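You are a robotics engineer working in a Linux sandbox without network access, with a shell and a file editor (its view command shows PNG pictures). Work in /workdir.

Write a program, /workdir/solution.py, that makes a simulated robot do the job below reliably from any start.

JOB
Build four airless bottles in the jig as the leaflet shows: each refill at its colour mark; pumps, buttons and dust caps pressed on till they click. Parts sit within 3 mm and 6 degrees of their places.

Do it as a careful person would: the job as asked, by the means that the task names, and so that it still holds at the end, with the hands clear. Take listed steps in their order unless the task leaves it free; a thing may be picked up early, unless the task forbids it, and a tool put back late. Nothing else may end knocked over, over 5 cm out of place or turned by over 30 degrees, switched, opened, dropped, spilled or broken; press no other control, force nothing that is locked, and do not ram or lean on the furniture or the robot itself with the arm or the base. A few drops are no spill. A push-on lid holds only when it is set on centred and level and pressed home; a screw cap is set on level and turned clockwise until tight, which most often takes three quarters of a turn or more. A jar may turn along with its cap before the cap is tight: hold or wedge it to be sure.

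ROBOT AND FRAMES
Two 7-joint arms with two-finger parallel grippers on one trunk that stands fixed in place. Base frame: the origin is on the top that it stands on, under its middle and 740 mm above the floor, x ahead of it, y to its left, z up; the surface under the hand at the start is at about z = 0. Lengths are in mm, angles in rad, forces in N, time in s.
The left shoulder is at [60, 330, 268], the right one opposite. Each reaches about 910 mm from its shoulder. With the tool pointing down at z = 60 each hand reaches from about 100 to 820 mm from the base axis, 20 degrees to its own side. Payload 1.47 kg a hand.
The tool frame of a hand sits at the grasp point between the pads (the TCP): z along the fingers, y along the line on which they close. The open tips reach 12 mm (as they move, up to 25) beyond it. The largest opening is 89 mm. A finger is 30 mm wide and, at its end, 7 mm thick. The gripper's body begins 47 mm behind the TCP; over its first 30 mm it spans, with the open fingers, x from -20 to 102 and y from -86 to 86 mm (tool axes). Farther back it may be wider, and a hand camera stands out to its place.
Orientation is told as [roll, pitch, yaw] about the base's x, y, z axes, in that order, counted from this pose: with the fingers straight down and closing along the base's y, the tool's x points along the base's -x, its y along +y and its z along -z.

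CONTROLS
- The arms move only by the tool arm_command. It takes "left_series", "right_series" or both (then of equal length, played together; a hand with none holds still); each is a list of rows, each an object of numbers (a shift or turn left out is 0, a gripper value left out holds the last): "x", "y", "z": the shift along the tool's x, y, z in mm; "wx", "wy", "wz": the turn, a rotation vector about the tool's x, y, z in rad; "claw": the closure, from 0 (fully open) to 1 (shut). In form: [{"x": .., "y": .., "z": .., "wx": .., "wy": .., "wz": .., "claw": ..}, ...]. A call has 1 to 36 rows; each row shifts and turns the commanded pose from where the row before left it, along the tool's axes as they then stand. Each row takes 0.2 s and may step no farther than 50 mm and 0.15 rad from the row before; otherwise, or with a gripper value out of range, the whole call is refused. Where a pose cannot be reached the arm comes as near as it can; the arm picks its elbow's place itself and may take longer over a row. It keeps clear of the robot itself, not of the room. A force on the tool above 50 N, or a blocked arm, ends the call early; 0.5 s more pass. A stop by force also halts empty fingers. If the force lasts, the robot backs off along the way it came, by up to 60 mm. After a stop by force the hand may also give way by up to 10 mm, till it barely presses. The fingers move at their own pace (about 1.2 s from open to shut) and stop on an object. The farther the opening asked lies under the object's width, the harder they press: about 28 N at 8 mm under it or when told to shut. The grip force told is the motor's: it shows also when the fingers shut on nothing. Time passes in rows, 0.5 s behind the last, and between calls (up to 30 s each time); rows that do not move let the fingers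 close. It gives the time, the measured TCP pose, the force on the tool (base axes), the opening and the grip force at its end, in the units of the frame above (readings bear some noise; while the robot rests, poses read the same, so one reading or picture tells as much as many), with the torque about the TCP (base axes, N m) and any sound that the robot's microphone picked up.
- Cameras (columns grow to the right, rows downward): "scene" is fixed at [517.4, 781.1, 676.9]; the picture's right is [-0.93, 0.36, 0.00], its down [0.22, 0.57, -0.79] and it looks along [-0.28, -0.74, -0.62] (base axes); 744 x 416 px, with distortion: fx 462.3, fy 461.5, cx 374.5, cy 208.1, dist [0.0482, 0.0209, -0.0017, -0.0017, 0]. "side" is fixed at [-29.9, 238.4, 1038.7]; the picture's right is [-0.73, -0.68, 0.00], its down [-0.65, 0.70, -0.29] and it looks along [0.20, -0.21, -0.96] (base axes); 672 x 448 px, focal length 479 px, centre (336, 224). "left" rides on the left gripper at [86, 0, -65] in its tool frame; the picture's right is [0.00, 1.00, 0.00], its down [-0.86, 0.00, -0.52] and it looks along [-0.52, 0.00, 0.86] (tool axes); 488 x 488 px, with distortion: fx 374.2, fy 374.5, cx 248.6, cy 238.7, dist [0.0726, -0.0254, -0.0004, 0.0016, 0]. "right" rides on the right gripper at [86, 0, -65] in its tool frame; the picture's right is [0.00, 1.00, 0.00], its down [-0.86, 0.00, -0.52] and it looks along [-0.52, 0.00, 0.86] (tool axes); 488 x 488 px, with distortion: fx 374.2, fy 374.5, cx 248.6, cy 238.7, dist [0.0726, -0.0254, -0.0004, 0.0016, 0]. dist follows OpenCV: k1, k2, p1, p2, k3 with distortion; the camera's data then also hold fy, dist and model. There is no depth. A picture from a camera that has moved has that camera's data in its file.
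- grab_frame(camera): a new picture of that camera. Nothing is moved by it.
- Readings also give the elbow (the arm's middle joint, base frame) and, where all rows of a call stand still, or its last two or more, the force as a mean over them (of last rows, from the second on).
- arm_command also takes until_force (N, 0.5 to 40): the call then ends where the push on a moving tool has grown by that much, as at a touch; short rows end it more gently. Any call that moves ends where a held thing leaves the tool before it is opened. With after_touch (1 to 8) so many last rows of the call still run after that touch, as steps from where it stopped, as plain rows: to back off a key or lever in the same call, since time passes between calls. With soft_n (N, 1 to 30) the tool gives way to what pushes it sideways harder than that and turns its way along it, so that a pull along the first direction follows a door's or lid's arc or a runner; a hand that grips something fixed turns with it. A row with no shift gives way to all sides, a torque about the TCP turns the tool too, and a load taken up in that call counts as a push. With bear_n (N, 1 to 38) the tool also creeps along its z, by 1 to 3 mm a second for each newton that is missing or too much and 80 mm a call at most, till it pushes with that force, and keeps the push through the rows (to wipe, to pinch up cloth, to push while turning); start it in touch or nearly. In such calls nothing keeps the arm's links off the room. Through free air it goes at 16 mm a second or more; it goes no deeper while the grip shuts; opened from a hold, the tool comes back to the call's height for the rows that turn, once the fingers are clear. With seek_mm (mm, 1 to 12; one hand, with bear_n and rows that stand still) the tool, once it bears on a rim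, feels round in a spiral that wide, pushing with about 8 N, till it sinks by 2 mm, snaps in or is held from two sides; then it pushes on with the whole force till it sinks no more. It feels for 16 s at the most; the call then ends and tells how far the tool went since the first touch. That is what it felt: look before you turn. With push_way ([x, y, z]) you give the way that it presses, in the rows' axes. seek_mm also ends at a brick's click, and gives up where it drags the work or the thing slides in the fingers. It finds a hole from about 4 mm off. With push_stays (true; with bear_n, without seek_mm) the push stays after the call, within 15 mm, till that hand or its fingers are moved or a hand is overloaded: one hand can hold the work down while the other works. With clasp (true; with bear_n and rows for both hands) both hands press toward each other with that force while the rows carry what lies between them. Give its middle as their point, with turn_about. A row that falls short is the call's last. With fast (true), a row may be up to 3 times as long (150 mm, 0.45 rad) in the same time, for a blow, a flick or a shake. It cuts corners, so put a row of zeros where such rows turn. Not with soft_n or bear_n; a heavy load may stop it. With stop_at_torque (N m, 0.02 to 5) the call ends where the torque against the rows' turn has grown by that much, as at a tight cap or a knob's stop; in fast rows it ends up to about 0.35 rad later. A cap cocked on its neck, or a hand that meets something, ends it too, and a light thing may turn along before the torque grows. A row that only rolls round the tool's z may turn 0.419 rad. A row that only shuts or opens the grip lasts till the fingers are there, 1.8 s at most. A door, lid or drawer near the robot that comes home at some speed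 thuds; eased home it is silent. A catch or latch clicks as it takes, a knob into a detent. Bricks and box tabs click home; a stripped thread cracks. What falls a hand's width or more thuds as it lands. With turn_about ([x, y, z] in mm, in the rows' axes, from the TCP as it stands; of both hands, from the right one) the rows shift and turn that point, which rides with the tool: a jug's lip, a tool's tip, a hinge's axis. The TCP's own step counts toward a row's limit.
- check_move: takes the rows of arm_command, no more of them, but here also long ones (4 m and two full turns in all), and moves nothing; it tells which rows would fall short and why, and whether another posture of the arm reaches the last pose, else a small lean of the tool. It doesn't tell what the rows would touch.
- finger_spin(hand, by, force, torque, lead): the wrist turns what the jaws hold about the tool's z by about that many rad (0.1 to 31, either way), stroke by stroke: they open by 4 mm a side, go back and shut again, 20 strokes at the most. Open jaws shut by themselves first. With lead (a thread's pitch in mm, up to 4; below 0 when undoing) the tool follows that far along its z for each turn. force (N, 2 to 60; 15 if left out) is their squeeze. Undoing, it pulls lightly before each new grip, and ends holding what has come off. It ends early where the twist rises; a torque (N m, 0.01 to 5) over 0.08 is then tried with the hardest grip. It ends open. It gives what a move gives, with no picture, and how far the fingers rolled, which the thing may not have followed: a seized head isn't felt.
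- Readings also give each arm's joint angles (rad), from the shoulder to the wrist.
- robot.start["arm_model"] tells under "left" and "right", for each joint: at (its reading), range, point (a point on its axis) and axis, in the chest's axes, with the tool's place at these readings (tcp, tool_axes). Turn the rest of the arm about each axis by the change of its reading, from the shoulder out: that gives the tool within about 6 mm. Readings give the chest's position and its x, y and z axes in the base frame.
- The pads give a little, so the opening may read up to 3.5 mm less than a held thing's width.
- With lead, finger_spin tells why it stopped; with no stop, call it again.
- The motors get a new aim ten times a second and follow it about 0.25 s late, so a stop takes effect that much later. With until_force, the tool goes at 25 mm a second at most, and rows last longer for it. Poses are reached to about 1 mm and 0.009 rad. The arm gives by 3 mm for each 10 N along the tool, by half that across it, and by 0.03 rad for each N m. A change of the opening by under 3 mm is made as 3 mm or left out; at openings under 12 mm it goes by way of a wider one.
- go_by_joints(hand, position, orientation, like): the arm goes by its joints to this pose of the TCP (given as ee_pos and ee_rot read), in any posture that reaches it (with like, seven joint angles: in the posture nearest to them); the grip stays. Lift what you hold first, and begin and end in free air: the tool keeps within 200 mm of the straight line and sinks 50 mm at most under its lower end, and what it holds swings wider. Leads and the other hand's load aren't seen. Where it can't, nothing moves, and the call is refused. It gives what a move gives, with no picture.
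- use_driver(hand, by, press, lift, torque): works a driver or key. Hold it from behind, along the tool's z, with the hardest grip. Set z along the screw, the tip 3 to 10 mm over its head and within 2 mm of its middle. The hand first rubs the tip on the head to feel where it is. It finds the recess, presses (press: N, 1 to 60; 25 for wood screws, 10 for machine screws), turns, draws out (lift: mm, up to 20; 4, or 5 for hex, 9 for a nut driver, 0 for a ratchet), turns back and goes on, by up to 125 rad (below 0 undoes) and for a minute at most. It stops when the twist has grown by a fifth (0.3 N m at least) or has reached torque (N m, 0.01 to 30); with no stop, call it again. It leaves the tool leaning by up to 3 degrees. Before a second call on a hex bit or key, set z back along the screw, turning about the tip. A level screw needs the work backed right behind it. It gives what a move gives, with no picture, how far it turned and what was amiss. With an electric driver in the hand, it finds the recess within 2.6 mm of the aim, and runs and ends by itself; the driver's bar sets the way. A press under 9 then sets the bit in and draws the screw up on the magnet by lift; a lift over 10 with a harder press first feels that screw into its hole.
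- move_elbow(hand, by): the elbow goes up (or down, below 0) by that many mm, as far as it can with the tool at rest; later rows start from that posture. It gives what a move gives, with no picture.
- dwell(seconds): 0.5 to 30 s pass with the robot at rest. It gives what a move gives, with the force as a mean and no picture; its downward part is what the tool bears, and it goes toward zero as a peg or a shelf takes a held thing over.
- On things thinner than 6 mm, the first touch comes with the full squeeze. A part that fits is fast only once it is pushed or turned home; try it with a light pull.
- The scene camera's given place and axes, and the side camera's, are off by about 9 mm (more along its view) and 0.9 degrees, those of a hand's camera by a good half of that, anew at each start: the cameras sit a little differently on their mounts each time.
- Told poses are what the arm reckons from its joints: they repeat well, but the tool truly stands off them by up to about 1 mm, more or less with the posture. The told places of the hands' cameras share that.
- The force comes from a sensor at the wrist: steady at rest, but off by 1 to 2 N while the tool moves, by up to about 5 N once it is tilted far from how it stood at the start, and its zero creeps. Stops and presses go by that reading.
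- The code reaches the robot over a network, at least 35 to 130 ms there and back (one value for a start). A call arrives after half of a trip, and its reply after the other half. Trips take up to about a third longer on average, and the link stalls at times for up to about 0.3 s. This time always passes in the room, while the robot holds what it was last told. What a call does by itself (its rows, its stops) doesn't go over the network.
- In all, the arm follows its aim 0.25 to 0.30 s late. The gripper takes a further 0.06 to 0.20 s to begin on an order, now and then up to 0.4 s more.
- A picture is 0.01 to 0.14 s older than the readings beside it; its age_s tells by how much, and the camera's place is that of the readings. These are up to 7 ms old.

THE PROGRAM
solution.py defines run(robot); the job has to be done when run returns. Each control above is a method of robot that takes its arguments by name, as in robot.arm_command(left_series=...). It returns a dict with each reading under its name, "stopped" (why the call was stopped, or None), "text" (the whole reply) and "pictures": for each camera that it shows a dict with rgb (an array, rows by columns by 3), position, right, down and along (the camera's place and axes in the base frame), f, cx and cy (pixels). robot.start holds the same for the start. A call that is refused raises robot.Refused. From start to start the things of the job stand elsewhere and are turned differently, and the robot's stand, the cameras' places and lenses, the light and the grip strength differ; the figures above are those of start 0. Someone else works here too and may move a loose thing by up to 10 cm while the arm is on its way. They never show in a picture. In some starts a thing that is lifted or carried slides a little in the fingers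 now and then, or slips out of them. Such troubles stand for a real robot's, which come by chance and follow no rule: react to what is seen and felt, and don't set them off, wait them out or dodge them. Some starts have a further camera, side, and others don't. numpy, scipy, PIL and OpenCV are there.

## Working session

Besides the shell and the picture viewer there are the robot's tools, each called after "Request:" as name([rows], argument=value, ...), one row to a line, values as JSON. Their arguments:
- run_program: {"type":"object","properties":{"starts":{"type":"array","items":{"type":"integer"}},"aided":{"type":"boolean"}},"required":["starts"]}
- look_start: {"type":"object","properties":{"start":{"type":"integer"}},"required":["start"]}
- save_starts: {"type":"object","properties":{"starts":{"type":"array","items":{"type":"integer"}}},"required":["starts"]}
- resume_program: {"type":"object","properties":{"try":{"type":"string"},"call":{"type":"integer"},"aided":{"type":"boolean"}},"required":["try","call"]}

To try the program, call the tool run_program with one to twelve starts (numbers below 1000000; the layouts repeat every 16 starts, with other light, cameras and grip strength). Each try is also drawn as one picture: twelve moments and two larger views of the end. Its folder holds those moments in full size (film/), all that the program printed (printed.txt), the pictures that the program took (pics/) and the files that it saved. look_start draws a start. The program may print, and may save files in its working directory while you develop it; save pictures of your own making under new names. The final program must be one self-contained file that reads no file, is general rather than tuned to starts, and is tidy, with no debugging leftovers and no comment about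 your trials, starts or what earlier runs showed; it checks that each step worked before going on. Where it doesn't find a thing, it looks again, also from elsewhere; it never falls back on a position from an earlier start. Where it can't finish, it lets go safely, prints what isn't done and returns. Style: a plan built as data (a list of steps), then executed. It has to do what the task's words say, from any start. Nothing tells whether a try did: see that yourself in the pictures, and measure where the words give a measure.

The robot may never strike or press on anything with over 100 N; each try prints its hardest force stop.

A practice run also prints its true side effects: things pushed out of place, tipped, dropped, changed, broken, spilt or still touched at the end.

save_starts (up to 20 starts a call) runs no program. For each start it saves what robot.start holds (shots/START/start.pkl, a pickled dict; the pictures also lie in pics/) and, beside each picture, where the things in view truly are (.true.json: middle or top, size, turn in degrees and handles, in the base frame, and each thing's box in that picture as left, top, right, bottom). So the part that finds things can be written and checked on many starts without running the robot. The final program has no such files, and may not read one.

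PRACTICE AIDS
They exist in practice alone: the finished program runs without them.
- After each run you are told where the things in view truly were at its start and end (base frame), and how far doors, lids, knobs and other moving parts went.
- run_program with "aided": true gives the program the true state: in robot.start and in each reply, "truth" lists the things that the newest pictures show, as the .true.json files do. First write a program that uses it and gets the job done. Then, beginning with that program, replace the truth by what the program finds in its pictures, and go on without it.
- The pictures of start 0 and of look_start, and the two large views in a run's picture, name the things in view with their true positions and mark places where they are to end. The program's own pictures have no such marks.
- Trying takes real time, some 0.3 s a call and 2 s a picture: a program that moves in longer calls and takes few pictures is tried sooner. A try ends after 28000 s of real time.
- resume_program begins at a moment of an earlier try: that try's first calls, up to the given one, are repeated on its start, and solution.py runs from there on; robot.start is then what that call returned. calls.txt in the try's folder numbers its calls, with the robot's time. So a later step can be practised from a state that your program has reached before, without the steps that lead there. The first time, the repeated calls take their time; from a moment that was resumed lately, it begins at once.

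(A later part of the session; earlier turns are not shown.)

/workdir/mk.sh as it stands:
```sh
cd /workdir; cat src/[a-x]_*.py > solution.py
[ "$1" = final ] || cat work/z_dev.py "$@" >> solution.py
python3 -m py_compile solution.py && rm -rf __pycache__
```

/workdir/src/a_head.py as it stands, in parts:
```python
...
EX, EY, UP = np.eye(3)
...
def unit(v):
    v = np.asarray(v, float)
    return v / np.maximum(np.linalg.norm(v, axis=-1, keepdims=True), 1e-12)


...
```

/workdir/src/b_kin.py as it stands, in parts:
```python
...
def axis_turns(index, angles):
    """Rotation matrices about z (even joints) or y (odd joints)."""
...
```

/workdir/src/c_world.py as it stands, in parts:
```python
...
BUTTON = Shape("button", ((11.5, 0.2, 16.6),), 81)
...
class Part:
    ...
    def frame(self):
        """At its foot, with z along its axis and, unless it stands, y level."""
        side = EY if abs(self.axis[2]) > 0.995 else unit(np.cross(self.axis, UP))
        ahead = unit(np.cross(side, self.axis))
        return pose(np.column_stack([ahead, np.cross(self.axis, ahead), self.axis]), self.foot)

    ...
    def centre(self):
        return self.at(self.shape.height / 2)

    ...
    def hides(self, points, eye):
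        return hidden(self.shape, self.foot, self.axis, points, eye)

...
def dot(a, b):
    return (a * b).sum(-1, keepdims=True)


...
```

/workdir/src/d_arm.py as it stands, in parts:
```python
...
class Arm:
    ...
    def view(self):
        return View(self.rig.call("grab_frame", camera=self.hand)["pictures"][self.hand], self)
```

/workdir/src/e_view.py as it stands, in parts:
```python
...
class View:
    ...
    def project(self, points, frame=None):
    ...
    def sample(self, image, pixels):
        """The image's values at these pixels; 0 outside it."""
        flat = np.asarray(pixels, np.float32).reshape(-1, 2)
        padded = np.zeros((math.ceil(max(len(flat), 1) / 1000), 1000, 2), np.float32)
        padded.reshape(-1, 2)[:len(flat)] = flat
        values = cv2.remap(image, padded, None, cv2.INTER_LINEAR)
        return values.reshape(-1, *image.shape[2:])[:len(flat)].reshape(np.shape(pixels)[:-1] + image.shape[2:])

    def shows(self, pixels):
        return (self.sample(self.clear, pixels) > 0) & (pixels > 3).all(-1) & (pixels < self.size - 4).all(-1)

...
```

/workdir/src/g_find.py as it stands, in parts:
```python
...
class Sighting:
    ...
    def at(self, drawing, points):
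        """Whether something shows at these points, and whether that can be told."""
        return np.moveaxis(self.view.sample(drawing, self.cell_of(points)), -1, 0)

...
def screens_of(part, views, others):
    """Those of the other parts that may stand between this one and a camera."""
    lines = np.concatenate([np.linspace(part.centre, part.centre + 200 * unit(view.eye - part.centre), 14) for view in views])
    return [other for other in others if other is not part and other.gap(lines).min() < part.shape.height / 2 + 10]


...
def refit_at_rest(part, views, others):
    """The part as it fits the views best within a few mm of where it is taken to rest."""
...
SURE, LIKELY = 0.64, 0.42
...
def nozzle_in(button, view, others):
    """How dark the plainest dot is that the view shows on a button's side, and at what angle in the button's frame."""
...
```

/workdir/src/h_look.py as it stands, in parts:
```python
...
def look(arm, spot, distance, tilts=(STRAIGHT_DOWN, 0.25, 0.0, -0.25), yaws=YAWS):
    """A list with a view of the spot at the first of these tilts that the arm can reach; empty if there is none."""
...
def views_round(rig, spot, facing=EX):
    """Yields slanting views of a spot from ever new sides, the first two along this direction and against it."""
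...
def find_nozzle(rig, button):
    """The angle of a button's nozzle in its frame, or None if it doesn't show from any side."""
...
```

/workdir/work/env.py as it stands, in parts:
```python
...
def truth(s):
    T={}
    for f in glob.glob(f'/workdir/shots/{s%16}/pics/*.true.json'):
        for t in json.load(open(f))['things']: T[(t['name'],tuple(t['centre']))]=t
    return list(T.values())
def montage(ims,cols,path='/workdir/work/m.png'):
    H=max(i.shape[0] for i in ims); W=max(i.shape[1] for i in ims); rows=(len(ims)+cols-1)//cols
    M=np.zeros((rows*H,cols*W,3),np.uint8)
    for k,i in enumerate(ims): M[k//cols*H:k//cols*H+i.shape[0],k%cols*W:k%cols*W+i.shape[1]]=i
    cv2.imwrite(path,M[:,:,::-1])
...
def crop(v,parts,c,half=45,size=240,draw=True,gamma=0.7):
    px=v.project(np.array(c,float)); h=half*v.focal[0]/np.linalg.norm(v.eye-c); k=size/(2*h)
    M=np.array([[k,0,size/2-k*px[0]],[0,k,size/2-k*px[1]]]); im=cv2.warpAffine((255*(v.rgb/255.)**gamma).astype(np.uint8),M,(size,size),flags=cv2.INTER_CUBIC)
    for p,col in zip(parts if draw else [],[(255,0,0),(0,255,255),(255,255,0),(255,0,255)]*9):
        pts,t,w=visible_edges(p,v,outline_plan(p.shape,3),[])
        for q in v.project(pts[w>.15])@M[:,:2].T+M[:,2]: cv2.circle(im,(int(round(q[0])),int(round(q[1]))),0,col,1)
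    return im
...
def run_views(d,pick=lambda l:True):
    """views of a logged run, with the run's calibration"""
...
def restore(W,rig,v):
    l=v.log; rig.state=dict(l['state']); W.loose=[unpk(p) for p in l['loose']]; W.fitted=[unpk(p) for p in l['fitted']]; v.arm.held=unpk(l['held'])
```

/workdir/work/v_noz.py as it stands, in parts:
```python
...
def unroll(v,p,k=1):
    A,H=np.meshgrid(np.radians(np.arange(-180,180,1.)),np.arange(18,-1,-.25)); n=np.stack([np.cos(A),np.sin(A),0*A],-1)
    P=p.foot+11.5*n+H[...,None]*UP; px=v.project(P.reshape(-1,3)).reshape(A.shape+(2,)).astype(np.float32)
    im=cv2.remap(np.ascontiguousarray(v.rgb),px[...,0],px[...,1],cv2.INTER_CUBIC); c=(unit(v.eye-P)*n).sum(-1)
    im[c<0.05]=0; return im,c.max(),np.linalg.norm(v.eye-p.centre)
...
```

```bash
cd /workdir; cat work/env.py; cat work/v_noz.py; grep -n "def find_nozzle" -A70 src/h_look.py; grep -n "def nozzle_in" -A50 src/g_find.py
```

```text
import sys,glob,pickle,time,json
for f in sorted(glob.glob('/workdir/src/[a-x]_*.py')): exec(compile(open(f).read(),f,'exec'))
np.set_printoptions(suppress=True,precision=2,linewidth=170)
class FakeRobot:
    def __init__(s,r): s.start=r
def views_of(L,W=None):
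    rig=Rig(FakeRobot(L[0][2]),W); V=[]
    for tag,h,r,p in L:
        rig.state=dict(r); v=View(p,rig.arms[h]); v.tag=tag; v.read=r; V.append(v)
    return rig.arms,V
def load(s):
    lo,L=pickle.load(open(sorted(glob.glob(f'/workdir/runs/00[5-7]_start{s}/log.pkl'))[-1],'rb'))
    return (lo,)+views_of(L)
def truth(s):
    T={}
    for f in glob.glob(f'/workdir/shots/{s%16}/pics/*.true.json'):
        for t in json.load(open(f))['things']: T[(t['name'],tuple(t['centre']))]=t
    return list(T.values())
def montage(ims,cols,path='/workdir/work/m.png'):
    H=max(i.shape[0] for i in ims); W=max(i.shape[1] for i in ims); rows=(len(ims)+cols-1)//cols
    M=np.zeros((rows*H,cols*W,3),np.uint8)
    for k,i in enumerate(ims): M[k//cols*H:k//cols*H+i.shape[0],k%cols*W:k%cols*W+i.shape[1]]=i
    cv2.imwrite(path,M[:,:,::-1])
STARTS=[s for s in range(16) if glob.glob(f'/workdir/runs/00[5-7]_start{s}/log.pkl')]
def setup(s):
    import os
    lo,arms,V=load(s); c=f'/workdir/work/cache{s}.pkl'
    if os.path.exists(c):
        d,m,order=pickle.load(open(c,'rb')); W=World(*d)
        for h in m: arms[h].mount,arms[h].slack=m[h]
        for v in V: v.follow_calibration()
    else:
        J,order=find_jig(V); W=World(lo,lo+MAT_SIZE,calibrate(V,J,order)); measure_mat(V,W); print(s,'leaflet',measure_leaflet(V,W),W.leaflet[:3,3]-W.jig[:3,3],rotvec(W.leaflet[:3,:3]),W.mat_low-W.jig[:2,3],W.mat_high-W.jig[:2,3])
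        pickle.dump(((W.mat_low,W.mat_high,W.jig,W.leaflet),{h:(a.mount,a.slack) for h,a in arms.items()},order),open(c,'wb'))
    return W,arms,V
def crop(v,parts,c,half=45,size=240,draw=True,gamma=0.7):
    px=v.project(np.array(c,float)); h=half*v.focal[0]/np.linalg.norm(v.eye-c); k=size/(2*h)
    M=np.array([[k,0,size/2-k*px[0]],[0,k,size/2-k*px[1]]]); im=cv2.warpAffine((255*(v.rgb/255.)**gamma).astype(np.uint8),M,(size,size),flags=cv2.INTER_CUBIC)
    for p,col in zip(parts if draw else [],[(255,0,0),(0,255,255),(255,255,0),(255,0,255)]*9):
        pts,t,w=visible_edges(p,v,outline_plan(p.shape,3),[])
        for q in v.project(pts[w>.15])@M[:,:2].T+M[:,2]: cv2.circle(im,(int(round(q[0])),int(round(q[1]))),0,col,1)
    return im
def unpk(p): return None if p is None else Part(SHAPES[p[0]],*p[1:])
def run_views(d,pick=lambda l:True):
    """views of a logged run, with the run's calibration"""
    d=d if d.startswith('/') else sorted(glob.glob(f'/workdir/runs/{d}*'))[-1]
    L,w,m=pickle.load(open(d+'/log.pkl','rb')); W=World(*w); rig=Rig(FakeRobot(L[0]['state']),W); V=[]
    for h in m: rig.arms[h].mount,rig.arms[h].slack=m[h]
    files=[f for f in sorted(glob.glob(d+'/pics/*.png'),key=lambda f:int(f.split('/')[-1].split('_')[0])) if not f.split('/')[-1].startswith('000')]
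    for l,f in zip(L,files):
        if not pick(l): continue
        rig.state=dict(l['state']); v=View(dict(l['cam'],rgb=cv2.imread(f)[:,:,::-1]),rig.arms[l['hand']]); v.log=l; v.n=l['n']; v.file=f; V.append(v)
    return W,rig,V
def restore(W,rig,v):
    l=v.log; rig.state=dict(l['state']); W.loose=[unpk(p) for p in l['loose']]; W.fitted=[unpk(p) for p in l['fitted']]; v.arm.held=unpk(l['held'])
exec(open('/workdir/work/env.py').read())
def unroll(v,p,k=1):
    A,H=np.meshgrid(np.radians(np.arange(-180,180,1.)),np.arange(18,-1,-.25)); n=np.stack([np.cos(A),np.sin(A),0*A],-1)
    P=p.foot+11.5*n+H[...,None]*UP; px=v.project(P.reshape(-1,3)).reshape(A.shape+(2,)).astype(np.float32)
    im=cv2.remap(np.ascontiguousarray(v.rgb),px[...,0],px[...,1],cv2.INTER_CUBIC); c=(unit(v.eye-P)*n).sum(-1)
    im[c<0.05]=0; return im,c.max(),np.linalg.norm(v.eye-p.centre)
if __name__=='__main__':
  ims=[]
  for run,s in (('029_start33',1),('029_start34',2),('029_start35',3)):
    W,rig,V=run_views(run,lambda l:l['n']<85 or 'confirm' in l['stack']); restore(W,rig,[v for v in V if v.n>85][0])
    for t in [t for t in truth(s) if t['name']=='push button'][:2]:
        p=min(W.loose,key=lambda p:np.linalg.norm(p.centre-t['centre']))
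        S=[v for v in V if v.shows(v.project(p.centre[None]))[0] and (v.n<85 or any(np.linalg.norm(unpk(q).centre-p.centre)<5 for q in v.log['loose']))]
        n=np.array([np.cos(np.radians(t['yaw'])),np.sin(np.radians(t['yaw'])),0])
        S.sort(key=lambda v:-np.hypot(*(v.eye-p.centre)[:2])/np.linalg.norm(v.eye-p.centre)**2)
        for v in S[:6]:
            im,c,d=unroll(v,p); im[:8,int(t['yaw']+180)%360]=(255,0,0); cv2.putText(im,f"{d:.0f} {c:.2f}",(2,70),0,.4,(0,255,0)); ims.append(im)
        ims+=[np.zeros_like(im)]*(6-len(S[:6]))
  montage(ims,3)
43:def find_nozzle(rig, button):
44-    """The angle of a button's nozzle in its frame, or None if it doesn't show from any side."""
45-    best = (0.18, None)
46-    for view in views_round(rig, button.centre):
47-        best = max(best, nozzle_in(button, view, rig.world.loose), key=lambda dot_seen: dot_seen[0])
48-        if best[0] > 0.3:
49-            break
50-    return best[1]
51-
52-
53-def survey(rig, arm, grid=SURVEYS[0]):
54-    """Views from above of this arm's side of the mat."""
55-    spots = [np.array([*(rig.world.mat_low + (x, y)), MAT_TOP]) for i, y in enumerate(grid[1]) for x in grid[0][::(-1) ** i]]
56-    return [view for spot in spots if arms_near(rig, spot)[0] is arm for view in look(arm, spot, 330) or look(arm, spot, 420)]
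57-
58-
59-def measure_workplace(rig):
60-    """Find the jig, calibrate the cameras on it, measure the mat and the leaflet; returns the views taken."""
61-    world, views, right = rig.world, [], rig.arms["right"]
62-    centres, radii, _ = right.balls(right.posture, right.load())
63-    free_to = (centres[0, :, 1] - ball_margin(radii)).min() - 2     # the wall can't be nearer than the arm stands
64-    world.mat_low = np.minimum(world.mat_low, (np.inf, free_to + ROOM_RIGHT))
65-    for arm in rig.arms.values():
66-        arm.park()
67-    for spot in ((260, 120, 0), (260, -120, 0), (340, 200, 0), (180, 60, 0), (340, -200, 0), (260, 350, 0), (260, -350, 0)):
68-        views += look(arms_near(rig, spot)[0], spot, 450)
69-        if found := find_jig(views):
70-            break
71-    else:
72-        raise Trouble("the jig is not to be seen")
73-    world.jig, world.colours = found
74-    world.mat_low = world.jig[:2, 3] - JIG_ON_MAT
75-    world.mat_high = world.mat_low + MAT_SIZE
76-    for arm in arms_near(rig, spot):
77-        for yaw, tilt, distance in JIG_VIEWS:
78-            views += look(arm, world.jig[:3, 3], distance, (tilt,), (yaw - 0.3, yaw, yaw + 0.3))
79-        views += survey(rig, arm)
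80-    world.jig = calibrate(views, world.jig, world.colours)
81-    measure_mat(views, world)
82-    measure_leaflet(views, world)
83-    return views
84-
85-
86-def missing_shapes(world, surer_than=-np.inf):
87-    parts = [part for part in world.loose if part.score > surer_than] + world.fitted
88-    short = [shape for shape in SHAPES if sum(part.shape is shape for part in parts) < len(SLOTS)]
89-    return short or [REFILL] * (not set(COLOURS) <= {part.colour for part in parts})
90-
91-
92-def take_stock(rig, views):
93-    """Note the loose parts that these views show, with a closer look at whatever is doubtful or doesn't stand upright."""
94-    world = rig.world
95-    world.loose, rest = find_parts(views, world, world.fitted)
96-    for part in sorted(world.loose, key=lambda part: -part.score):
97-        if part.score < SURE and not missing_shapes(world, part.score):     # the set is complete without it
98-            world.loose = [other for other in world.loose if other is not part]
99-        elif part.score < SURE or not part.upright:
100-            review(rig, part.centre, look_round(rig, part.centre, part.axis) + views_of_spot(views, part.centre, 2))
101-    for spot in [lump.mean(0) + 15 * UP for lump in sorted(rest, key=len, reverse=True)[:8]]:
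102-        if missing_shapes(world):
103-            review(rig, spot, look_round(rig, spot) + views_of_spot(views, spot, 2))
104-
105-
106-def search_jig(rig, seat):
107-    """Look whether the part for this seat has fallen onto the jig, or sits askew on its bottle."""
108-    world = rig.world
109-    views = [view for y in (-70, 70) for view in look_round(rig, place(world.jig, (0, y, 15)), world.jig[:3, 0], 2)]
110-    views += [view for y in (-70, 70)
111-              for view in look(arms_near(rig, place(world.jig, (0, y, 0)))[0], place(world.jig, (0, y, 0)), 280)]
112-    perched = find_on_seat(seat, look_round(rig, seat.centre), world)
113-    spots = place(world.jig, [(x, y, 0) for x in range(-63, 50, 28) for y in range(-140, 141, 28)])
382:def nozzle_in(button, view, others):
383-    """How dark the plainest dot is that the view shows on a button's side, and at what angle in the button's frame."""
384-    seen, angles = refit_at_rest(button, [view], others), np.radians(np.arange(360))
385-    outward = axis_turns(0, angles)[:, :, 0] @ button.frame[:3, :3].T
386-    points = np.array([seen.at(height) + BUTTON.radius * outward for height in NOZZLE_HEIGHTS])
387-    pixels, ring = view.project(points), 3 * axis_turns(0, np.arange(4) * np.pi / 4)[:, None, None, :2, 0]
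388-    around = (view.sample(view.tones, pixels + ring) + view.sample(view.tones, pixels - ring))[..., 0].min(0) / 2
389-    shown = view.shows(pixels) & (dot(unit(view.eye - points), outward)[..., 0] > 0.3) & (seen.score > LIKELY)
390-    for other in screens_of(button, [view], others):
391-        shown &= ~other.hides(points, view.eye)
392-    darkness = ((around - view.sample(view.tones, pixels)[..., 0]) * shown).max(0)
393-    return darkness.max(), angles[darkness.argmax()]
```

```bash
cd /workdir; sed -n 1,43p src/h_look.py; grep -n "nozzle\|NOZZLE" src/*.py; cat work/t_noz.py; cat work/z_dev.py
```

```text
# ------------------------------------------------------------------------------------ looking round

STRAIGHT_DOWN = 0.54        # the tool's tilt at which its camera looks straight down
JIG_VIEWS = ((0, 0.1, 270), (1.0, 0.5, 200), (2.1, -0.1, 230), (3.1, 0.3, 320),
             (-2.1, 0.1, 190), (-1.0, -0.1, 300), (-1.6, 0.5, 260))
# Where to look, from the mat's corner: as a rule, and farther afield.
SURVEYS = (((0, 160, 320), (40, 200, 360, 520, 680, 840)),
           ((-90, 70, 230, 390), (-70, 80, 225, 370, 510, 655, 800, 950)))


def look(arm, spot, distance, tilts=(STRAIGHT_DOWN, 0.25, 0.0, -0.25), yaws=YAWS):
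    """A list with a view of the spot at the first of these tilts that the arm can reach; empty if there is none."""
    for tilt in tilts:
        frames = [pose(tool_axes(yaw, tilt)) for yaw in yaws]
        try:
            arm.reach([moved(frame, spot - place(frame @ CAMERA_MOUNT, (0, 0, distance))) for frame in frames], 3.0)
        except NoWay:
            continue
        return [arm.view()]
    return []


def arms_near(rig, spot):
    return [rig.arms[hand] for hand in (HANDS if spot[1] > 0 else HANDS[::-1])]


def views_round(rig, spot, facing=EX):
    """Yields slanting views of a spot from ever new sides, the first two along this direction and against it."""
    views, first = [], math.atan2(facing[1], facing[0])
    for yaw, arm in itertools.product(first + np.array([0, 3.14, 1.57, -1.57, 0.8, -0.8, 2.35, -2.35]), arms_near(rig, spot)):
        if all(angle(view.frame[:3, 0], turn(yaw * UP) @ EY) > 0.45 for view in views):
            for view in look(arm, spot, 210, (-0.25, -0.05, 0.15), (yaw - 0.3, yaw, yaw + 0.3)):
                views.append(view)
                yield view


def look_round(rig, spot, facing=EX, count=3):
    return list(itertools.islice(views_round(rig, spot, facing), count))


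def find_nozzle(rig, button):
src/g_find.py:379:NOZZLE_HEIGHTS = (11.2, 11.9, 12.6)
src/g_find.py:382:def nozzle_in(button, view, others):
src/g_find.py:386:    points = np.array([seen.at(height) + BUTTON.radius * outward for height in NOZZLE_HEIGHTS])
src/h_look.py:43:def find_nozzle(rig, button):
src/h_look.py:44:    """The angle of a button's nozzle in its frame, or None if it doesn't show from any side."""
src/h_look.py:47:        best = max(best, nozzle_in(button, view, rig.world.loose), key=lambda dot_seen: dot_seen[0])
src/k_plan.py:23:def with_nozzle_to_mark(rig, move, seat, may_shift):
src/k_plan.py:24:    """In place of a button's last move, one that leaves its nozzle toward the mark as in the leaflet, or one to a freer spot."""
src/k_plan.py:26:    nozzle = find_nozzle(rig, button)
src/k_plan.py:27:    if nozzle is not None and (turned := plan_seating(rig, button, seat, pose(turn((to_mark - nozzle) * UP))[None])):
src/k_plan.py:47:            move, final = with_nozzle_to_mark(rig, move, seat, count < 4)
exec(open('/workdir/work/env.py').read())
hit,miss,false=[],[],[]
for run in sys.argv[1:]:
    s=int(run.split('start')[1]); W,rig,V=run_views(run,lambda l:l['n']<85 or 'confirm' in l['stack'] or 'look_round' in l['stack']); restore(W,rig,[v for v in V if 'confirm' in v.log['stack']][0])
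    for t in [t for t in truth(s) if t['name']=='push button' and t['tilt']<3]:
        p=min(W.loose,key=lambda p:np.linalg.norm(p.centre-t['centre'])); a=np.radians(t['yaw']-90); n=np.array([np.cos(a),np.sin(a),0])
        for v in V:
            d=np.linalg.norm(v.eye-p.centre)
            if d>300 or not v.shows(v.project(p.centre[None]))[0] or not (v.n<85 or any(np.linalg.norm(unpk(q).centre-p.centre)<3 for q in v.log['loose'])): continue
            k,b=nozzle_in(p,v,W.loose); w=p.frame[:3,:3]@[np.cos(b),np.sin(b),0]; e=np.degrees((np.arctan2(w[1],w[0])-a+np.pi)%(2*np.pi)-np.pi); f=unit(v.eye-p.at(12)-11.5*n)@n
            (hit if abs(e)<12 and k>0 else miss if f>.35 else false).append((round(float(k),3),round(e),round(f,2),round(d),s))
print('hit',*sorted(hit)); print('miss',*sorted(miss)); print('false',len(false),*sorted(false)[-6:])


# ---- development logging (not part of the final program)
import pickle, time, traceback, sys
_GO = []
_LOG, _OUT, _N, _RIG = [], open('out.txt', 'w'), [0], []
np.set_printoptions(suppress=True, precision=2, linewidth=200)
def P(*x): print(f"[{_N[0]:4d} {_RIG[0].state['t'] if _RIG else 0:6.1f}]", *x, file=_OUT, flush=True)
def _pk(p): return None if p is None else (SHAPES.index(p.shape), p.foot.copy(), p.axis.copy(), p.colour, p.score)
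def _d(x):
    if isinstance(x, Part): return f"{x.shape.name}{x.centre.round(1)}{'' if x.axis[2] > .9999 else x.axis.round(3)}{x.colour or ''}({x.score:.2f}{np.round(x.evidence, 1) if hasattr(x, 'evidence') else ''})"
    if isinstance(x, Arm): return x.hand
    if isinstance(x, Move): return f"Move({x.arm.hand} {_d(x.part)} -> {_d(x.goal)} pitch {np.degrees(angle(x.at_pick[:3, 2], -UP)):.0f} open {x.opening} toolz {(x.part.frame @ x.at_pick)[:3, 2]})"
    if isinstance(x, Shape): return x.name
    if isinstance(x, (list, tuple)): return '[' + ' '.join(_d(y) for y in x if not isinstance(y, View)) + ']'
    if isinstance(x, np.ndarray) and x.size < 8: return str(x.round(2))
    if isinstance(x, (bool, int, str, np.bool_)) or x is None: return str(x)
    if isinstance(x, Trouble): return str(x)
    if isinstance(x, float): return f'{x:.2f}'
    return ''
_call = Rig.call
def _logged(self, control, **a):
    if not _RIG: _RIG.append(self)
    try: r = _call(self, control, **a); _N[0] += 1
    except self.robot.Refused as e:
        P('REFUSED', control, e, {h: x.posture for h, x in self.arms.items()}, a.get('hand'), np.array(a.get('like', 0)), np.array(a.get('position', 0))); raise
    h = a.get('hand') or a.get('camera') or ('left' if 'left_series' in a else 'right')
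    if control == 'grab_frame' and h in self.arms:
        W = self.world; stack = [f.name for f in traceback.extract_stack() if not f.name.startswith(('_', '<'))]
        _LOG.append(dict(n=_N[0], hand=h, stack=stack[-6:], state={k: v for k, v in self.state.items() if k not in ('pictures', 'text')},
            cam={k: v for k, v in r['pictures'][h].items() if k != 'rgb'}, held=_pk(self.arms[h].held), loose=[_pk(p) for p in W.loose], fitted=[_pk(p) for p in W.fitted]))
    elif control == 'go_by_joints' and not r['stopped']: _GO.append((_N[0], h, a['like'], r[h + '_joint angles']))
    else:
        if control == 'go_by_joints': P('GO STOPPED', np.array(a['like']), np.array(r[h + '_joint angles']), r[h + '_elbow'])
        arm = self.arms[h]; rows = a.get(h + '_series', [])
        P('      .', h[0], len(rows), {k: v for k, v in a.items() if k in ('until_force', 'bear_n', 'seek_mm')} or '', arm.tool[:3, 3].round(1), 'F', arm.reading('ft_force').round(1), 'w', arm.opening, r.get('heard', ''), (r['stopped'] or '')[:110],
          ' '.join(l for l in r['text'].split('\n') if not l.startswith(('left_', 'right', 't:', 'chest', 'left j', 'stopped', 'taken', 'heard')))[:200])
    return r
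Rig.call = _logged
_DEPTH = [0]
def _trace(name):
    f = globals()[name]
    def _g(*a, **k):
        t = time.process_time(); P(' ' * _DEPTH[0] + '>', name, *[_d(x) for x in a]); _DEPTH[0] += 1
        try: r = f(*a, **k)
        except Exception as e:
            _DEPTH[0] -= 1; P(' ' * _DEPTH[0] + '!', name, type(e).__name__, e, '' if isinstance(e, Trouble) else traceback.format_exc()); raise
        _DEPTH[0] -= 1
        extra = ''
        if name == 'measure_hold': extra = _d(a[0].held)
        if name == 'confirm': extra = _d(a[1])
        if name == 'review': extra = _d([p for p in a[0].world.loose if np.linalg.norm(p.centre - a[1]) < 45])
        if name in ('take_stock',): extra = '\n' + '\n'.join('        ' + _d(p) for p in sorted(a[0].world.loose, key=lambda p: SHAPES.index(p.shape)))
        P(' ' * _DEPTH[0] + '<', name, _d(r), extra, f'{time.process_time() - t:.1f}s'); return r
    globals()[name] = _g
for _name in 'measure_workplace take_stock review find_parts choose_move pick confirm measure_hold aim insert push set_down press_home fit_part fit_part_after_mishap check_seat search_jig search_leaflet find_by_outline check_bottles find_on_seat feel_way_in put_aside look_round nozzle_in with_nozzle_to_mark'.split():
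    if _name in globals(): _trace(_name)
_run = run
def run(robot):
    try: _run(robot)
    except Exception: P(traceback.format_exc()); print(traceback.format_exc()[-300:])
    R = _RIG[0]; W = R.world
    pickle.dump((_LOG, (W.mat_low, W.mat_high, W.jig, W.leaflet, W.colours), {h: (a.mount, a.slack) for h, a in R.arms.items()}), open('log.pkl', 'wb'))
    pickle.dump(_GO, open('go.pkl', 'wb'))
```

```bash
cd /workdir; cat > work/t_noz2.py <<'E'
exec(open('/workdir/work/v_noz.py').read().split("if __name__")[0])
W,rig,V=run_views(sys.argv[1],lambda l:'find_nozzle' in l['stack'])
ims=[]
for v in V[:int(sys.argv[2])]:
    restore(W,rig,v)
    B=[p for p in W.loose if p.shape is BUTTON]
    p=min(B,key=lambda p:np.linalg.norm(v.project(p.centre[None])[0]-(248,238)))
    d,a=nozzle_in(p,v,W.loose); s=refit_at_rest(p,[v],W.loose)
    wa=np.degrees(np.arctan2(*(p.frame[:3,:3]@[np.cos(a),np.sin(a),0])[1::-1]))
    print(v.n,v.log['hand'],p.centre,'%.2f %4.0f sc %.2f dist %.0f'%(d,wa,s.score,np.linalg.norm(v.eye-p.centre)),np.degrees(np.arctan2(*(v.eye-p.centre)[1::-1])).round())
    im,c,dd=unroll(v,s); cv2.putText(im,f"{v.n} {d:.2f} {wa:.0f}",(2,70),0,.4,(0,255,0)); 
    ims.append(np.hstack([im,crop(v,[],p.centre,25,76,False,1)]))
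montage(ims,3)
E
python3 work/t_noz2.py 041_start248 24; python3 - <<'E'
exec(open('/workdir/work/env.py').read())
print([(t['centre'],t['yaw']) for t in truth(248) if t['name']=='push button'])
E
```

```text
492 left [149.12  91.5   18.3 ] 0.16  171 sc 0.82 dist 209 -180.0
495 left [149.12  91.5   18.3 ] 0.09    3 sc 0.57 dist 209 17.0
498 left [149.12  91.5   18.3 ] 0.05  -72 sc 0.71 dist 210 -73.0
502 left [149.12  91.5   18.3 ] 0.03   19 sc 0.81 dist 209 73.0
506 left [149.12  91.5   18.3 ] -0.00    0 sc 0.58 dist 210 -134.0
510 left [149.12  91.5   18.3 ] 0.17  172 sc 0.81 dist 209 152.0
513 left [149.12  91.5   18.3 ] 0.05   -9 sc 0.73 dist 209 -62.0
516 left [149.12  91.5   18.3 ] 0.06    5 sc 0.78 dist 209 63.0
543 left [375.71  89.25  18.18] 0.11  156 sc 0.86 dist 209 -163.0
546 left [375.71  89.25  18.18] 0.04   56 sc 0.83 dist 210 17.0
548 left [375.71  89.25  18.18] 0.06  -71 sc 0.78 dist 209 -73.0
551 left [375.71  89.25  18.18] 0.05   27 sc 0.86 dist 209 73.0
555 left [375.71  89.25  18.18] 0.04  160 sc 0.86 dist 209 -151.0
557 left [375.71  89.25  18.18] 0.15  156 sc 0.86 dist 209 152.0
560 left [375.71  89.25  18.18] 0.03  -17 sc 0.76 dist 210 -62.0
563 left [375.71  89.25  18.18] 0.06   49 sc 0.81 dist 209 28.0
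591 left [375.9   89.75  17.79] 0.02 -164 sc 0.86 dist 209 -163.0
594 left [375.9   89.75  17.79] 0.04   28 sc 0.84 dist 210 17.0
596 left [375.9   89.75  17.79] 0.07  -73 sc 0.77 dist 209 -73.0
599 left [375.9   89.75  17.79] 0.05   28 sc 0.85 dist 209 73.0
603 left [375.9   89.75  17.79] 0.03 -130 sc 0.82 dist 209 -151.0
605 left [375.9   89.75  17.79] 0.16  141 sc 0.86 dist 209 152.0
608 left [375.9   89.75  17.79] 0.04  -83 sc 0.78 dist 210 -62.0
611 left [375.9   89.75  17.79] 0.04    8 sc 0.82 dist 209 28.0
[([149.0, 92.0, 19.0], -99.0), ([294.0, -252.0, 19.0], -104.0), ([277.0, -325.0, 19.0], 162.0)]
```

View /workdir/work/m.png

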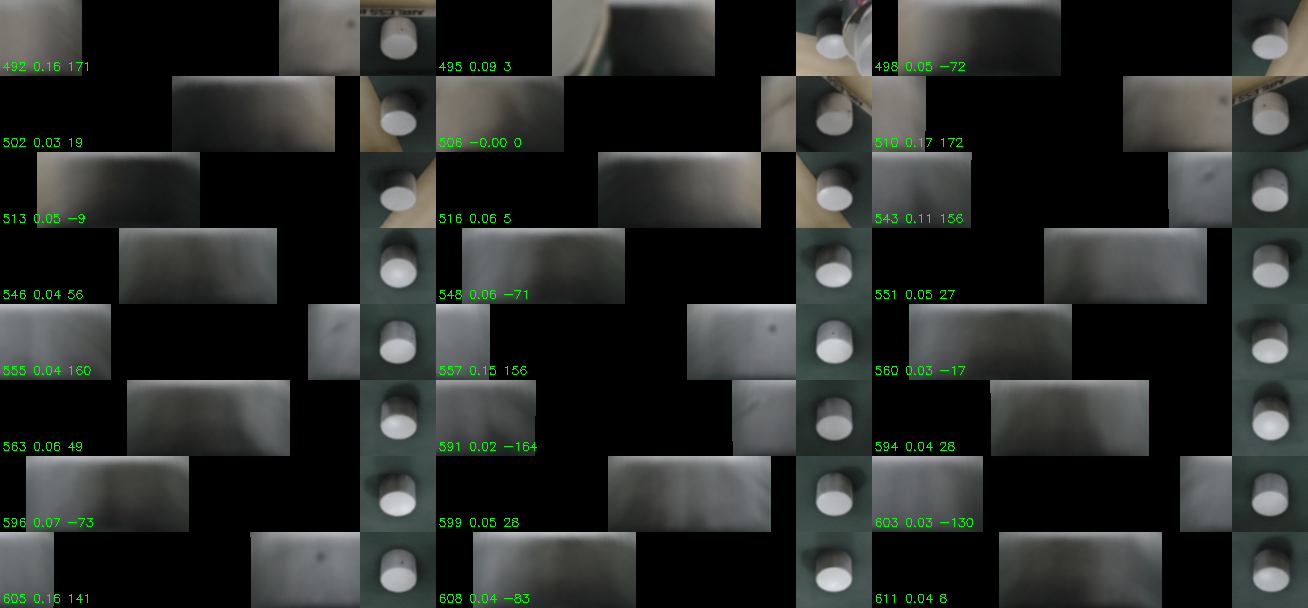

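```bash
cd /workdir; cat > work/t_noz3.py <<'E'
exec(open('/workdir/work/env.py').read())
import os
def dark(button, view, others, r):
    seen, angles = refit_at_rest(button, [view], others), np.radians(np.arange(360))
    outward = axis_turns(0, angles)[:, :, 0] @ button.frame[:3, :3].T
    points = np.array([seen.at(height) + BUTTON.radius * outward for height in (10.5,11.2, 11.9, 12.6,13.3)])
    pixels = view.project(points); out=[]
    shown = view.shows(pixels) & (dot(unit(view.eye - points), outward)[..., 0] > 0.3) & (seen.score > LIKELY)
    for other in screens_of(button, [view], others): shown &= ~other.hides(points, view.eye)
    for rr in r:
        ring=rr * axis_turns(0, np.arange(4) * np.pi / 4)[:, None, None, :2, 0]
        around = (view.sample(view.tones, pixels + ring) + view.sample(view.tones, pixels - ring))[..., 0].min(0) / 2
        out.append(((around - view.sample(view.tones, pixels)[..., 0]) * shown))
    return np.array(out), np.degrees(np.arctan2(outward[:,1],outward[:,0]))
R=[]
for run in sorted(glob.glob('/workdir/runs/0[34]*_start*')):
    if not os.path.exists(run+'/log.pkl') or '032' in run or '033' in run: continue
    s=int(run.split('start')[1])
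    try: W,rig,V=run_views(run,lambda l:'find_nozzle' in l['stack'])
    except Exception as e: print(run,e); continue
    for v in V:
        restore(W,rig,v); B=[p for p in W.loose if p.shape is BUTTON]
        p=min(B,key=lambda p:np.linalg.norm(v.project(p.centre[None])[0]-(248,238)))
        T=[t for t in truth(s) if t['name']=='push button' and t['tilt']<3 and np.linalg.norm(p.centre-t['centre'])<3]
        if not T: continue
        D,A=dark(p,v,W.loose,(2.5,3,4)); e=abs((A-(T[0]['yaw']-90)+180)%360-180)
        R.append((run[-12:],v.n,tuple(T[0]['centre']),D[:,1:4][:,:,e<14].max((1,2)),D[:,1:4][:,:,e>25].max((1,2)),D[:,:,e<14].max((1,2)),D[:,:,e>25].max((1,2))))
pickle.dump(R,open('/workdir/work/noz.pkl','wb'))
for k,n in ((4,'false3'),(6,'false5')):
    for j in range(3): print(n,j,np.sort([r[k][j] for r in R])[-8:])
G={}
for r in R: G.setdefault((r[0],r[2]),[]).append(r)
for k in (3,5):
    for j in range(3): print('true',k,j,np.sort([max(r[k][j] for r in g) for g in G.values()]))
print(len(R))
E
python3 work/t_noz3.py; sed -n 15,60p src/k_plan.py
```

```text
false3 0 [0.06 0.07 0.07 0.08 0.08 0.08 0.09 0.12]
false3 1 [0.08 0.09 0.09 0.1  0.11 0.11 0.11 0.12]
false3 2 [0.13 0.13 0.14 0.14 0.15 0.15 0.16 0.19]
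false5 0 [0.09 0.09 0.09 0.09 0.09 0.1  0.1  0.12]
false5 1 [0.11 0.11 0.12 0.12 0.12 0.12 0.12 0.14]
false5 2 [0.14 0.14 0.15 0.15 0.16 0.16 0.19 0.31]
true 3 0 [0.11 0.13 0.14 0.15 0.15 0.15 0.16 0.17 0.17 0.18 0.18 0.19 0.19 0.2  0.2  0.2  0.21 0.22 0.23 0.24 0.25 0.26 0.27 0.28 0.3  0.3  0.3  0.31 0.31 0.31 0.33 0.33 0.34
 0.35 0.35 0.36 0.37 0.44 0.47 0.47 0.54 0.55 0.58 0.71]
true 3 1 [0.12 0.14 0.15 0.16 0.16 0.17 0.18 0.18 0.19 0.19 0.2  0.2  0.2  0.21 0.21 0.22 0.23 0.23 0.25 0.27 0.28 0.29 0.29 0.3  0.32 0.33 0.33 0.33 0.34 0.34 0.34 0.36 0.36
 0.38 0.38 0.38 0.4  0.46 0.46 0.51 0.57 0.58 0.62 0.75]
true 3 2 [0.12 0.15 0.16 0.17 0.17 0.17 0.18 0.18 0.18 0.19 0.19 0.2  0.21 0.22 0.22 0.22 0.23 0.24 0.25 0.27 0.29 0.31 0.32 0.32 0.32 0.33 0.33 0.33 0.34 0.35 0.36 0.36 0.37
 0.39 0.4  0.41 0.42 0.43 0.47 0.52 0.56 0.58 0.59 0.75]
true 5 0 [0.11 0.13 0.14 0.15 0.15 0.15 0.16 0.17 0.17 0.18 0.18 0.19 0.19 0.2  0.2  0.2  0.21 0.22 0.23 0.24 0.25 0.26 0.27 0.28 0.3  0.3  0.3  0.31 0.31 0.31 0.33 0.33 0.34
 0.35 0.35 0.36 0.37 0.44 0.47 0.47 0.54 0.55 0.58 0.71]
true 5 1 [0.12 0.14 0.15 0.16 0.16 0.17 0.18 0.18 0.19 0.19 0.2  0.2  0.2  0.21 0.21 0.22 0.23 0.23 0.25 0.27 0.28 0.29 0.29 0.3  0.32 0.33 0.33 0.33 0.34 0.34 0.34 0.36 0.36
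 0.38 0.38 0.38 0.4  0.46 0.46 0.51 0.57 0.58 0.62 0.75]
true 5 2 [0.12 0.15 0.16 0.17 0.17 0.17 0.18 0.18 0.18 0.19 0.19 0.2  0.21 0.22 0.22 0.22 0.23 0.24 0.25 0.27 0.29 0.31 0.32 0.32 0.32 0.33 0.33 0.33 0.34 0.35 0.36 0.36 0.37
 0.39 0.4  0.41 0.42 0.43 0.47 0.52 0.56 0.58 0.59 0.75]
241
    parts = [part for part in rig.world.loose if part.shape is seat.shape and part.colour == seat.colour]
    if not parts:
        raise Trouble(f"no {seat.shape.name} is to be seen")
    parts = [part for part in parts if rig.world.over_jig(part.centre)] or parts
    parts.sort(key=lambda part: (part.score < SURE, not part.upright, np.linalg.norm(part.centre - seat.centre)))
    return next_move(rig, parts, seat)


def with_nozzle_to_mark(rig, move, seat, may_shift):
    """In place of a button's last move, one that leaves its nozzle toward the mark as in the leaflet, or one to a freer spot."""
    button, to_mark = move.part, math.atan2(-rig.world.jig[1, 0], -rig.world.jig[0, 0])
    nozzle = find_nozzle(rig, button)
    if nozzle is not None and (turned := plan_seating(rig, button, seat, pose(turn((to_mark - nozzle) * UP))[None])):
        return turned, True
    if may_shift and (shift := plan_standing_up(rig, button)):
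        return shift, False
    return move, True


def check_seat(arm, seat):
    """Make sure of a part that hasn't clicked: by a look if none is due, and by touch if that leaves a doubt."""
    part = seat.shape not in CLICKS and find_on_seat(seat, [arm.view()], arm.world)
    if not (part and part.foot[2] < seat.foot[2] + 2) and not press_home(arm.rig, seat):
        raise Trouble(f"the {seat.shape.name} is not home")


def fit_part(rig, shape, hole):
    """Fetch a part, standing it up first if need be, and put it on its seat."""
    seat = seat_of(rig.world, shape, hole)
    for count in range(MOVES):
        move, final = choose_move(rig, seat)
        if final and shape is BUTTON:
            move, final = with_nozzle_to_mark(rig, move, seat, count < 4)
        try:
            pick(move)
        except NoWay:
            if move.arm.held is None:
                continue
            raise
        if final:
            if not insert(move, seat):
                check_seat(move.arm, seat)
            rig.world.fitted.append(seat)
            return
        set_down(move.arm, move.goal, move.above_goal, move.opening)
    raise Trouble(f"the {shape.name} can't be brought into a handy position")
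```

```bash
cd /workdir; python3 - <<'E'
p='src/h_look.py'; s=open(p).read()
s=s.replace("def views_round(rig, spot, facing=EX):","def views_round(rig, spot, facing=EX, distance=210):")
s=s.replace("for view in look(arm, spot, 210, (-0.25, -0.05, 0.15)","for view in look(arm, spot, distance, (-0.25, -0.05, 0.15)")
old=s[s.index("def find_nozzle"):s.index("def survey")]
new='''def find_nozzle(rig, button):
    """The angle of a button's nozzle in its frame, or None if it doesn't show from any side, even from close by."""
    best = (0.125, None)
    for distance in (210, 170):
        for view in views_round(rig, button.centre, distance=distance):
            best = max(best, nozzle_in(button, view, rig.world.loose), key=lambda dot_seen: dot_seen[0])
            if best[0] > 0.3:
                break
        if best[0] > 0.18:
            break
    return best[1]


'''
s=s.replace(old,new); open(p,'w').write(s)
E
grep -n "def reach" -A40 src/d_arm.py; bash mk.sh
```

```text
228:    def reach(self, targets, dearest=np.inf):
229-        """Go to the most natural of these tool poses."""
230-        load = self.load()
231-        targets = [target for target in targets if self.world.room_for(target, load) > 12
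232-                   and (place(target, load[:, :3])[:, 2] - load[:, 3]).min() > CRUISE]
233-        options = sorted((option for target in targets for option in self.best_postures(target, load)[:2]), key=lambda o: o[0])
234-        for posture in [posture for cost, posture in options if cost < dearest][:4]:
235-            route = self.route(self.posture, posture, load, 250)
236-            if route is not None:
237-                return self.go(posture, route)
238-        raise NoWay(f"the {self.hand} arm can't reach its aim")
239-
240-    def park(self):
241-        if self.rest is None:
242-            self.reach([pose(tool_axes(yaw), place(MIRROR[self.hand], (310, -345, 470))) for yaw in YAWS])
243-            self.rest = self.posture
244-        elif abs(self.posture - self.rest).max() > 0.1:
245-            self.go(self.rest)
246-
247-    def expect_no_stop(self, reply):
248-        if reply["stopped"]:
249-            raise Trouble(f"the {self.hand} arm was {reply['stopped']}")
250-
251-    def stands_off(self, aim, by):
252-        """Whether the tool is farther from the aim than the force on it accounts for."""
253-        return np.linalg.norm(aim[:3, 3] - self.told[:3, 3]) > by + np.linalg.norm(self.force)
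254-
255-    def note_aim(self, aim, reply):
256-        self.aim = self.told if reply["stopped"] or self.stands_off(aim, 2.5) else aim
257-
258-    def command(self, rows, aim, **options):
259-        try:
260-            reply = self.rig.call("arm_command", **{f"{self.hand}_series": rows}, **options)
261-        except self.rig.robot.Refused as refusal:
262-            raise Trouble(f"the {self.hand} arm's move was refused: {refusal}") from None
263-        self.note_aim(aim, reply)
264-        if "until_force" not in options or "force" not in str(reply["stopped"]):
265-            self.expect_no_stop(reply)
266-        if not reply["stopped"] and self.stands_off(aim, 5):
267-            self.barred.append(self.posture)
268-            raise NoWay(f"the {self.hand} arm fell short of its aim")
```

```bash
cd /workdir; grep -n "fell short" -B25 -A8 src/*.py | head -120; cat runs/040_start220/printed.txt
```

```text
src/d_arm.py-243-            self.rest = self.posture
src/d_arm.py-244-        elif abs(self.posture - self.rest).max() > 0.1:
src/d_arm.py-245-            self.go(self.rest)
src/d_arm.py-246-
src/d_arm.py-247-    def expect_no_stop(self, reply):
src/d_arm.py-248-        if reply["stopped"]:
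src/d_arm.py-249-            raise Trouble(f"the {self.hand} arm was {reply['stopped']}")
src/d_arm.py-250-
src/d_arm.py-251-    def stands_off(self, aim, by):
src/d_arm.py-252-        """Whether the tool is farther from the aim than the force on it accounts for."""
src/d_arm.py-253-        return np.linalg.norm(aim[:3, 3] - self.told[:3, 3]) > by + np.linalg.norm(self.force)
src/d_arm.py-254-
src/d_arm.py-255-    def note_aim(self, aim, reply):
src/d_arm.py-256-        self.aim = self.told if reply["stopped"] or self.stands_off(aim, 2.5) else aim
src/d_arm.py-257-
src/d_arm.py-258-    def command(self, rows, aim, **options):
src/d_arm.py-259-        try:
src/d_arm.py-260-            reply = self.rig.call("arm_command", **{f"{self.hand}_series": rows}, **options)
src/d_arm.py-261-        except self.rig.robot.Refused as refusal:
src/d_arm.py-262-            raise Trouble(f"the {self.hand} arm's move was refused: {refusal}") from None
src/d_arm.py-263-        self.note_aim(aim, reply)
src/d_arm.py-264-        if "until_force" not in options or "force" not in str(reply["stopped"]):
src/d_arm.py-265-            self.expect_no_stop(reply)
src/d_arm.py-266-        if not reply["stopped"] and self.stands_off(aim, 5):
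src/d_arm.py-267-            self.barred.append(self.posture)
src/d_arm.py:268:            raise NoWay(f"the {self.hand} arm fell short of its aim")
src/d_arm.py-269-
src/d_arm.py-270-    def line(self, target, step=30.0, **options):
src/d_arm.py-271-        """Lead the commanded pose straight to the target."""
src/d_arm.py-272-        start, end = self.aim, target @ inverse(self.error)
src/d_arm.py-273-        shift, spin = end[:3, 3] - start[:3, 3], rotvec(start[:3, :3].T @ end[:3, :3])
src/d_arm.py-274-        count = min(34, max(1, math.ceil(np.linalg.norm(shift) / step), math.ceil(np.linalg.norm(spin) / 0.12)))
src/d_arm.py-275-        steps = [np.r_[between(start, end, i / count)[:3, :3].T @ shift, spin] / count for i in range(count)]
src/d_arm.py-276-        self.command([dict(zip(("x", "y", "z", "wx", "wy", "wz"), row.tolist())) for row in steps], end, **options)
--
src/j_skill.py-31-def check_hold(arm):
src/j_skill.py-32-    if abs(arm.opening - arm.held.width) > 3.5:
src/j_skill.py-33-        raise Trouble(f"the {arm.held.shape.name} is not in the fingers")
src/j_skill.py-34-
src/j_skill.py-35-
src/j_skill.py-36-def let_go(arm, opening, way):
src/j_skill.py-37-    arm.set_opening(opening)
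src/j_skill.py-38-    arm.held = None
src/j_skill.py-39-    arm.line(moved(arm.tool, way), 20)
src/j_skill.py-40-
src/j_skill.py-41-
src/j_skill.py-42-def grasp(move):
src/j_skill.py-43-    """From above the part, measure it till two looks agree, feel the way down to it and close the fingers."""
src/j_skill.py-44-    arm, part = move.arm, move.part
src/j_skill.py-45-    confirm(arm, part)
src/j_skill.py-46-    for _ in range(4):
src/j_skill.py-47-        arm.line(moved(part.frame @ move.at_pick, 45 * unit(move.lift)))
src/j_skill.py-48-        if confirm(arm, part) < 1.6:
src/j_skill.py-49-            break
src/j_skill.py-50-    else:
src/j_skill.py-51-        raise Trouble(f"the {part.shape.name} doesn't keep still")
src/j_skill.py-52-    target = part.frame @ move.at_pick
src/j_skill.py-53-    arm.line(moved(target, 40 * unit(move.lift)))
src/j_skill.py-54-    if arm.feel_to(target) > 2.5:
src/j_skill.py-55-        if not arm.rig.state["stopped"]:
src/j_skill.py:56:            raise NoWay(f"the {arm.hand} arm fell short of the {part.shape.name}")
src/j_skill.py-57-        raise Trouble(f"the fingers met something on their way to the {part.shape.name}")
src/j_skill.py-58-    arm.set_opening(part.carried(inverse(arm.tool)).width - SQUEEZE)
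src/j_skill.py-59-    held = part.carried(inverse(arm.tool))
src/j_skill.py-60-    arm.held = part_at(part.shape, held.centre * [1, 0, 1], unit(held.axis * (EY if abs(held.axis[1]) > 0.7 else 1 - EY)))
src/j_skill.py-61-    arm.held.colour = part.colour
src/j_skill.py-62-    check_hold(arm)
src/j_skill.py-63-
src/j_skill.py-64-
fit the shell of bottle 3: the right arm was stopped (right hand): the held thing left the tool; the commanded pose is now the measured one
fit the shell of bottle 3: the right arm fell short of its aim
fit the refill of bottle 3: the left arm was stopped (left hand): the held thing left the tool; the commanded pose is now the measured one
fit the pump of bottle 4: the right arm was stopped (right hand): the held thing left the tool; the commanded pose is now the measured one
fit the pump of bottle 4: the left arm fell short of its aim
fit the button of bottle 3: the right arm was stopped (right hand): the held thing left the tool; the commanded pose is now the measured one
fit the button of bottle 4: the right arm was stopped (right hand): the held thing left the tool; the commanded pose is now the measured one
```

```bash
cd /workdir; ls runs/040_start220 | head -20; head -c 600 runs/040_start220/calls.txt; echo; wc runs/040_start220/calls.txt; grep -n "left the tool" runs/040_start220/calls.txt | cut -c1-200; sed -n 60,200p src/k_plan.py
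```

```text
calls.txt
film
film.png
pics
printed.txt
solution.py
1 1.7 s go_by_joints
2 2.9 s go_by_joints
3 4.1 s go_by_joints
4 6.3 s go_by_joints
5 6.3 s grab_frame
6 8.9 s go_by_joints
7 9.0 s grab_frame
8 10.3 s go_by_joints
9 10.3 s grab_frame
10 12.4 s go_by_joints
11 14.4 s go_by_joints
12 14.4 s grab_frame
13 16.1 s go_by_joints
14 16.2 s grab_frame
15 18.6 s go_by_joints
16 18.6 s grab_frame
17 20.1 s go_by_joints
18 20.1 s grab_frame
19 21.5 s go_by_joints
20 22.8 s go_by_joints
21 22.8 s grab_frame
22 24.5 s go_by_joints
23 24.6 s grab_frame
24 26.2 s go_by_joints
25 26.3 s grab_frame
26 27.8 s go_by_joints
27 27.8 s grab_frame
28 29.2 s go_by_j
 1283  5132 31689 runs/040_start220/calls.txt
    raise Trouble(f"the {shape.name} can't be brought into a handy position")


def fit_part_after_mishap(rig, shape, hole):
    """The part may be on its seat by now, or anywhere else: look for it first."""
    world, seat = rig.world, seat_of(rig.world, shape, hole)
    take_stock(rig, [view for arm in rig.arms.values() for view in survey(rig, arm, SURVEYS[0])])
    if (shape in missing_shapes(world) or find_on_seat(seat, look_round(rig, seat.centre), world)) and press_home(rig, seat):
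        world.fitted.append(seat)
        return
    if shape in missing_shapes(world):
        search_jig(rig, seat)
    if shape in missing_shapes(world):
        views = [view for arm in rig.arms.values() for view in survey(rig, arm, SURVEYS[1])]
        take_stock(rig, views)
        if shape in missing_shapes(world):
            search_leaflet(rig, shape, views)
    fit_part(rig, shape, hole)


def clear_hands(rig):
    for arm in rig.arms.values():
        come_free(arm)
        if arm.held is not None:
            put_aside(arm)
    for arm in rig.arms.values():
        arm.park()


@dataclass
class Step:
    title: str
    action: Callable
    retry: Callable         # takes the action's place after a mishap
    arguments: tuple = ()


def build_plan():
    return [Step("find the jig and the parts", prepare, prepare),
            *(Step(f"fit the {shape.name} of bottle {hole + 1}", fit_part, fit_part_after_mishap, (shape, hole))
              for shape in SHAPES for hole in range(len(SLOTS))),
            Step("bring the hands clear", clear_hands, clear_hands)]


def carry_out(rig, step):
    """Try the step till it works, and tell whether it did. A fit that breaks down on a poor view counts as a mishap too."""
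    for attempt in range(TRIES):
        try:
            if attempt:
                clear_hands(rig)
            (step.retry if attempt else step.action)(rig, *step.arguments)
            return True
        except (Trouble, ValueError, IndexError, cv2.error) as mishap:
            print(f"{step.title}: {mishap}")
    return False


def run(robot):
    rig, plan = Rig(robot, World()), build_plan()
    for done, step in enumerate(plan):
        if not carry_out(rig, step):
            clear = carry_out(rig, plan[-1])
            print("Not done: " + "; ".join(step.title for step in plan[done:len(plan) - clear]))
            return
```

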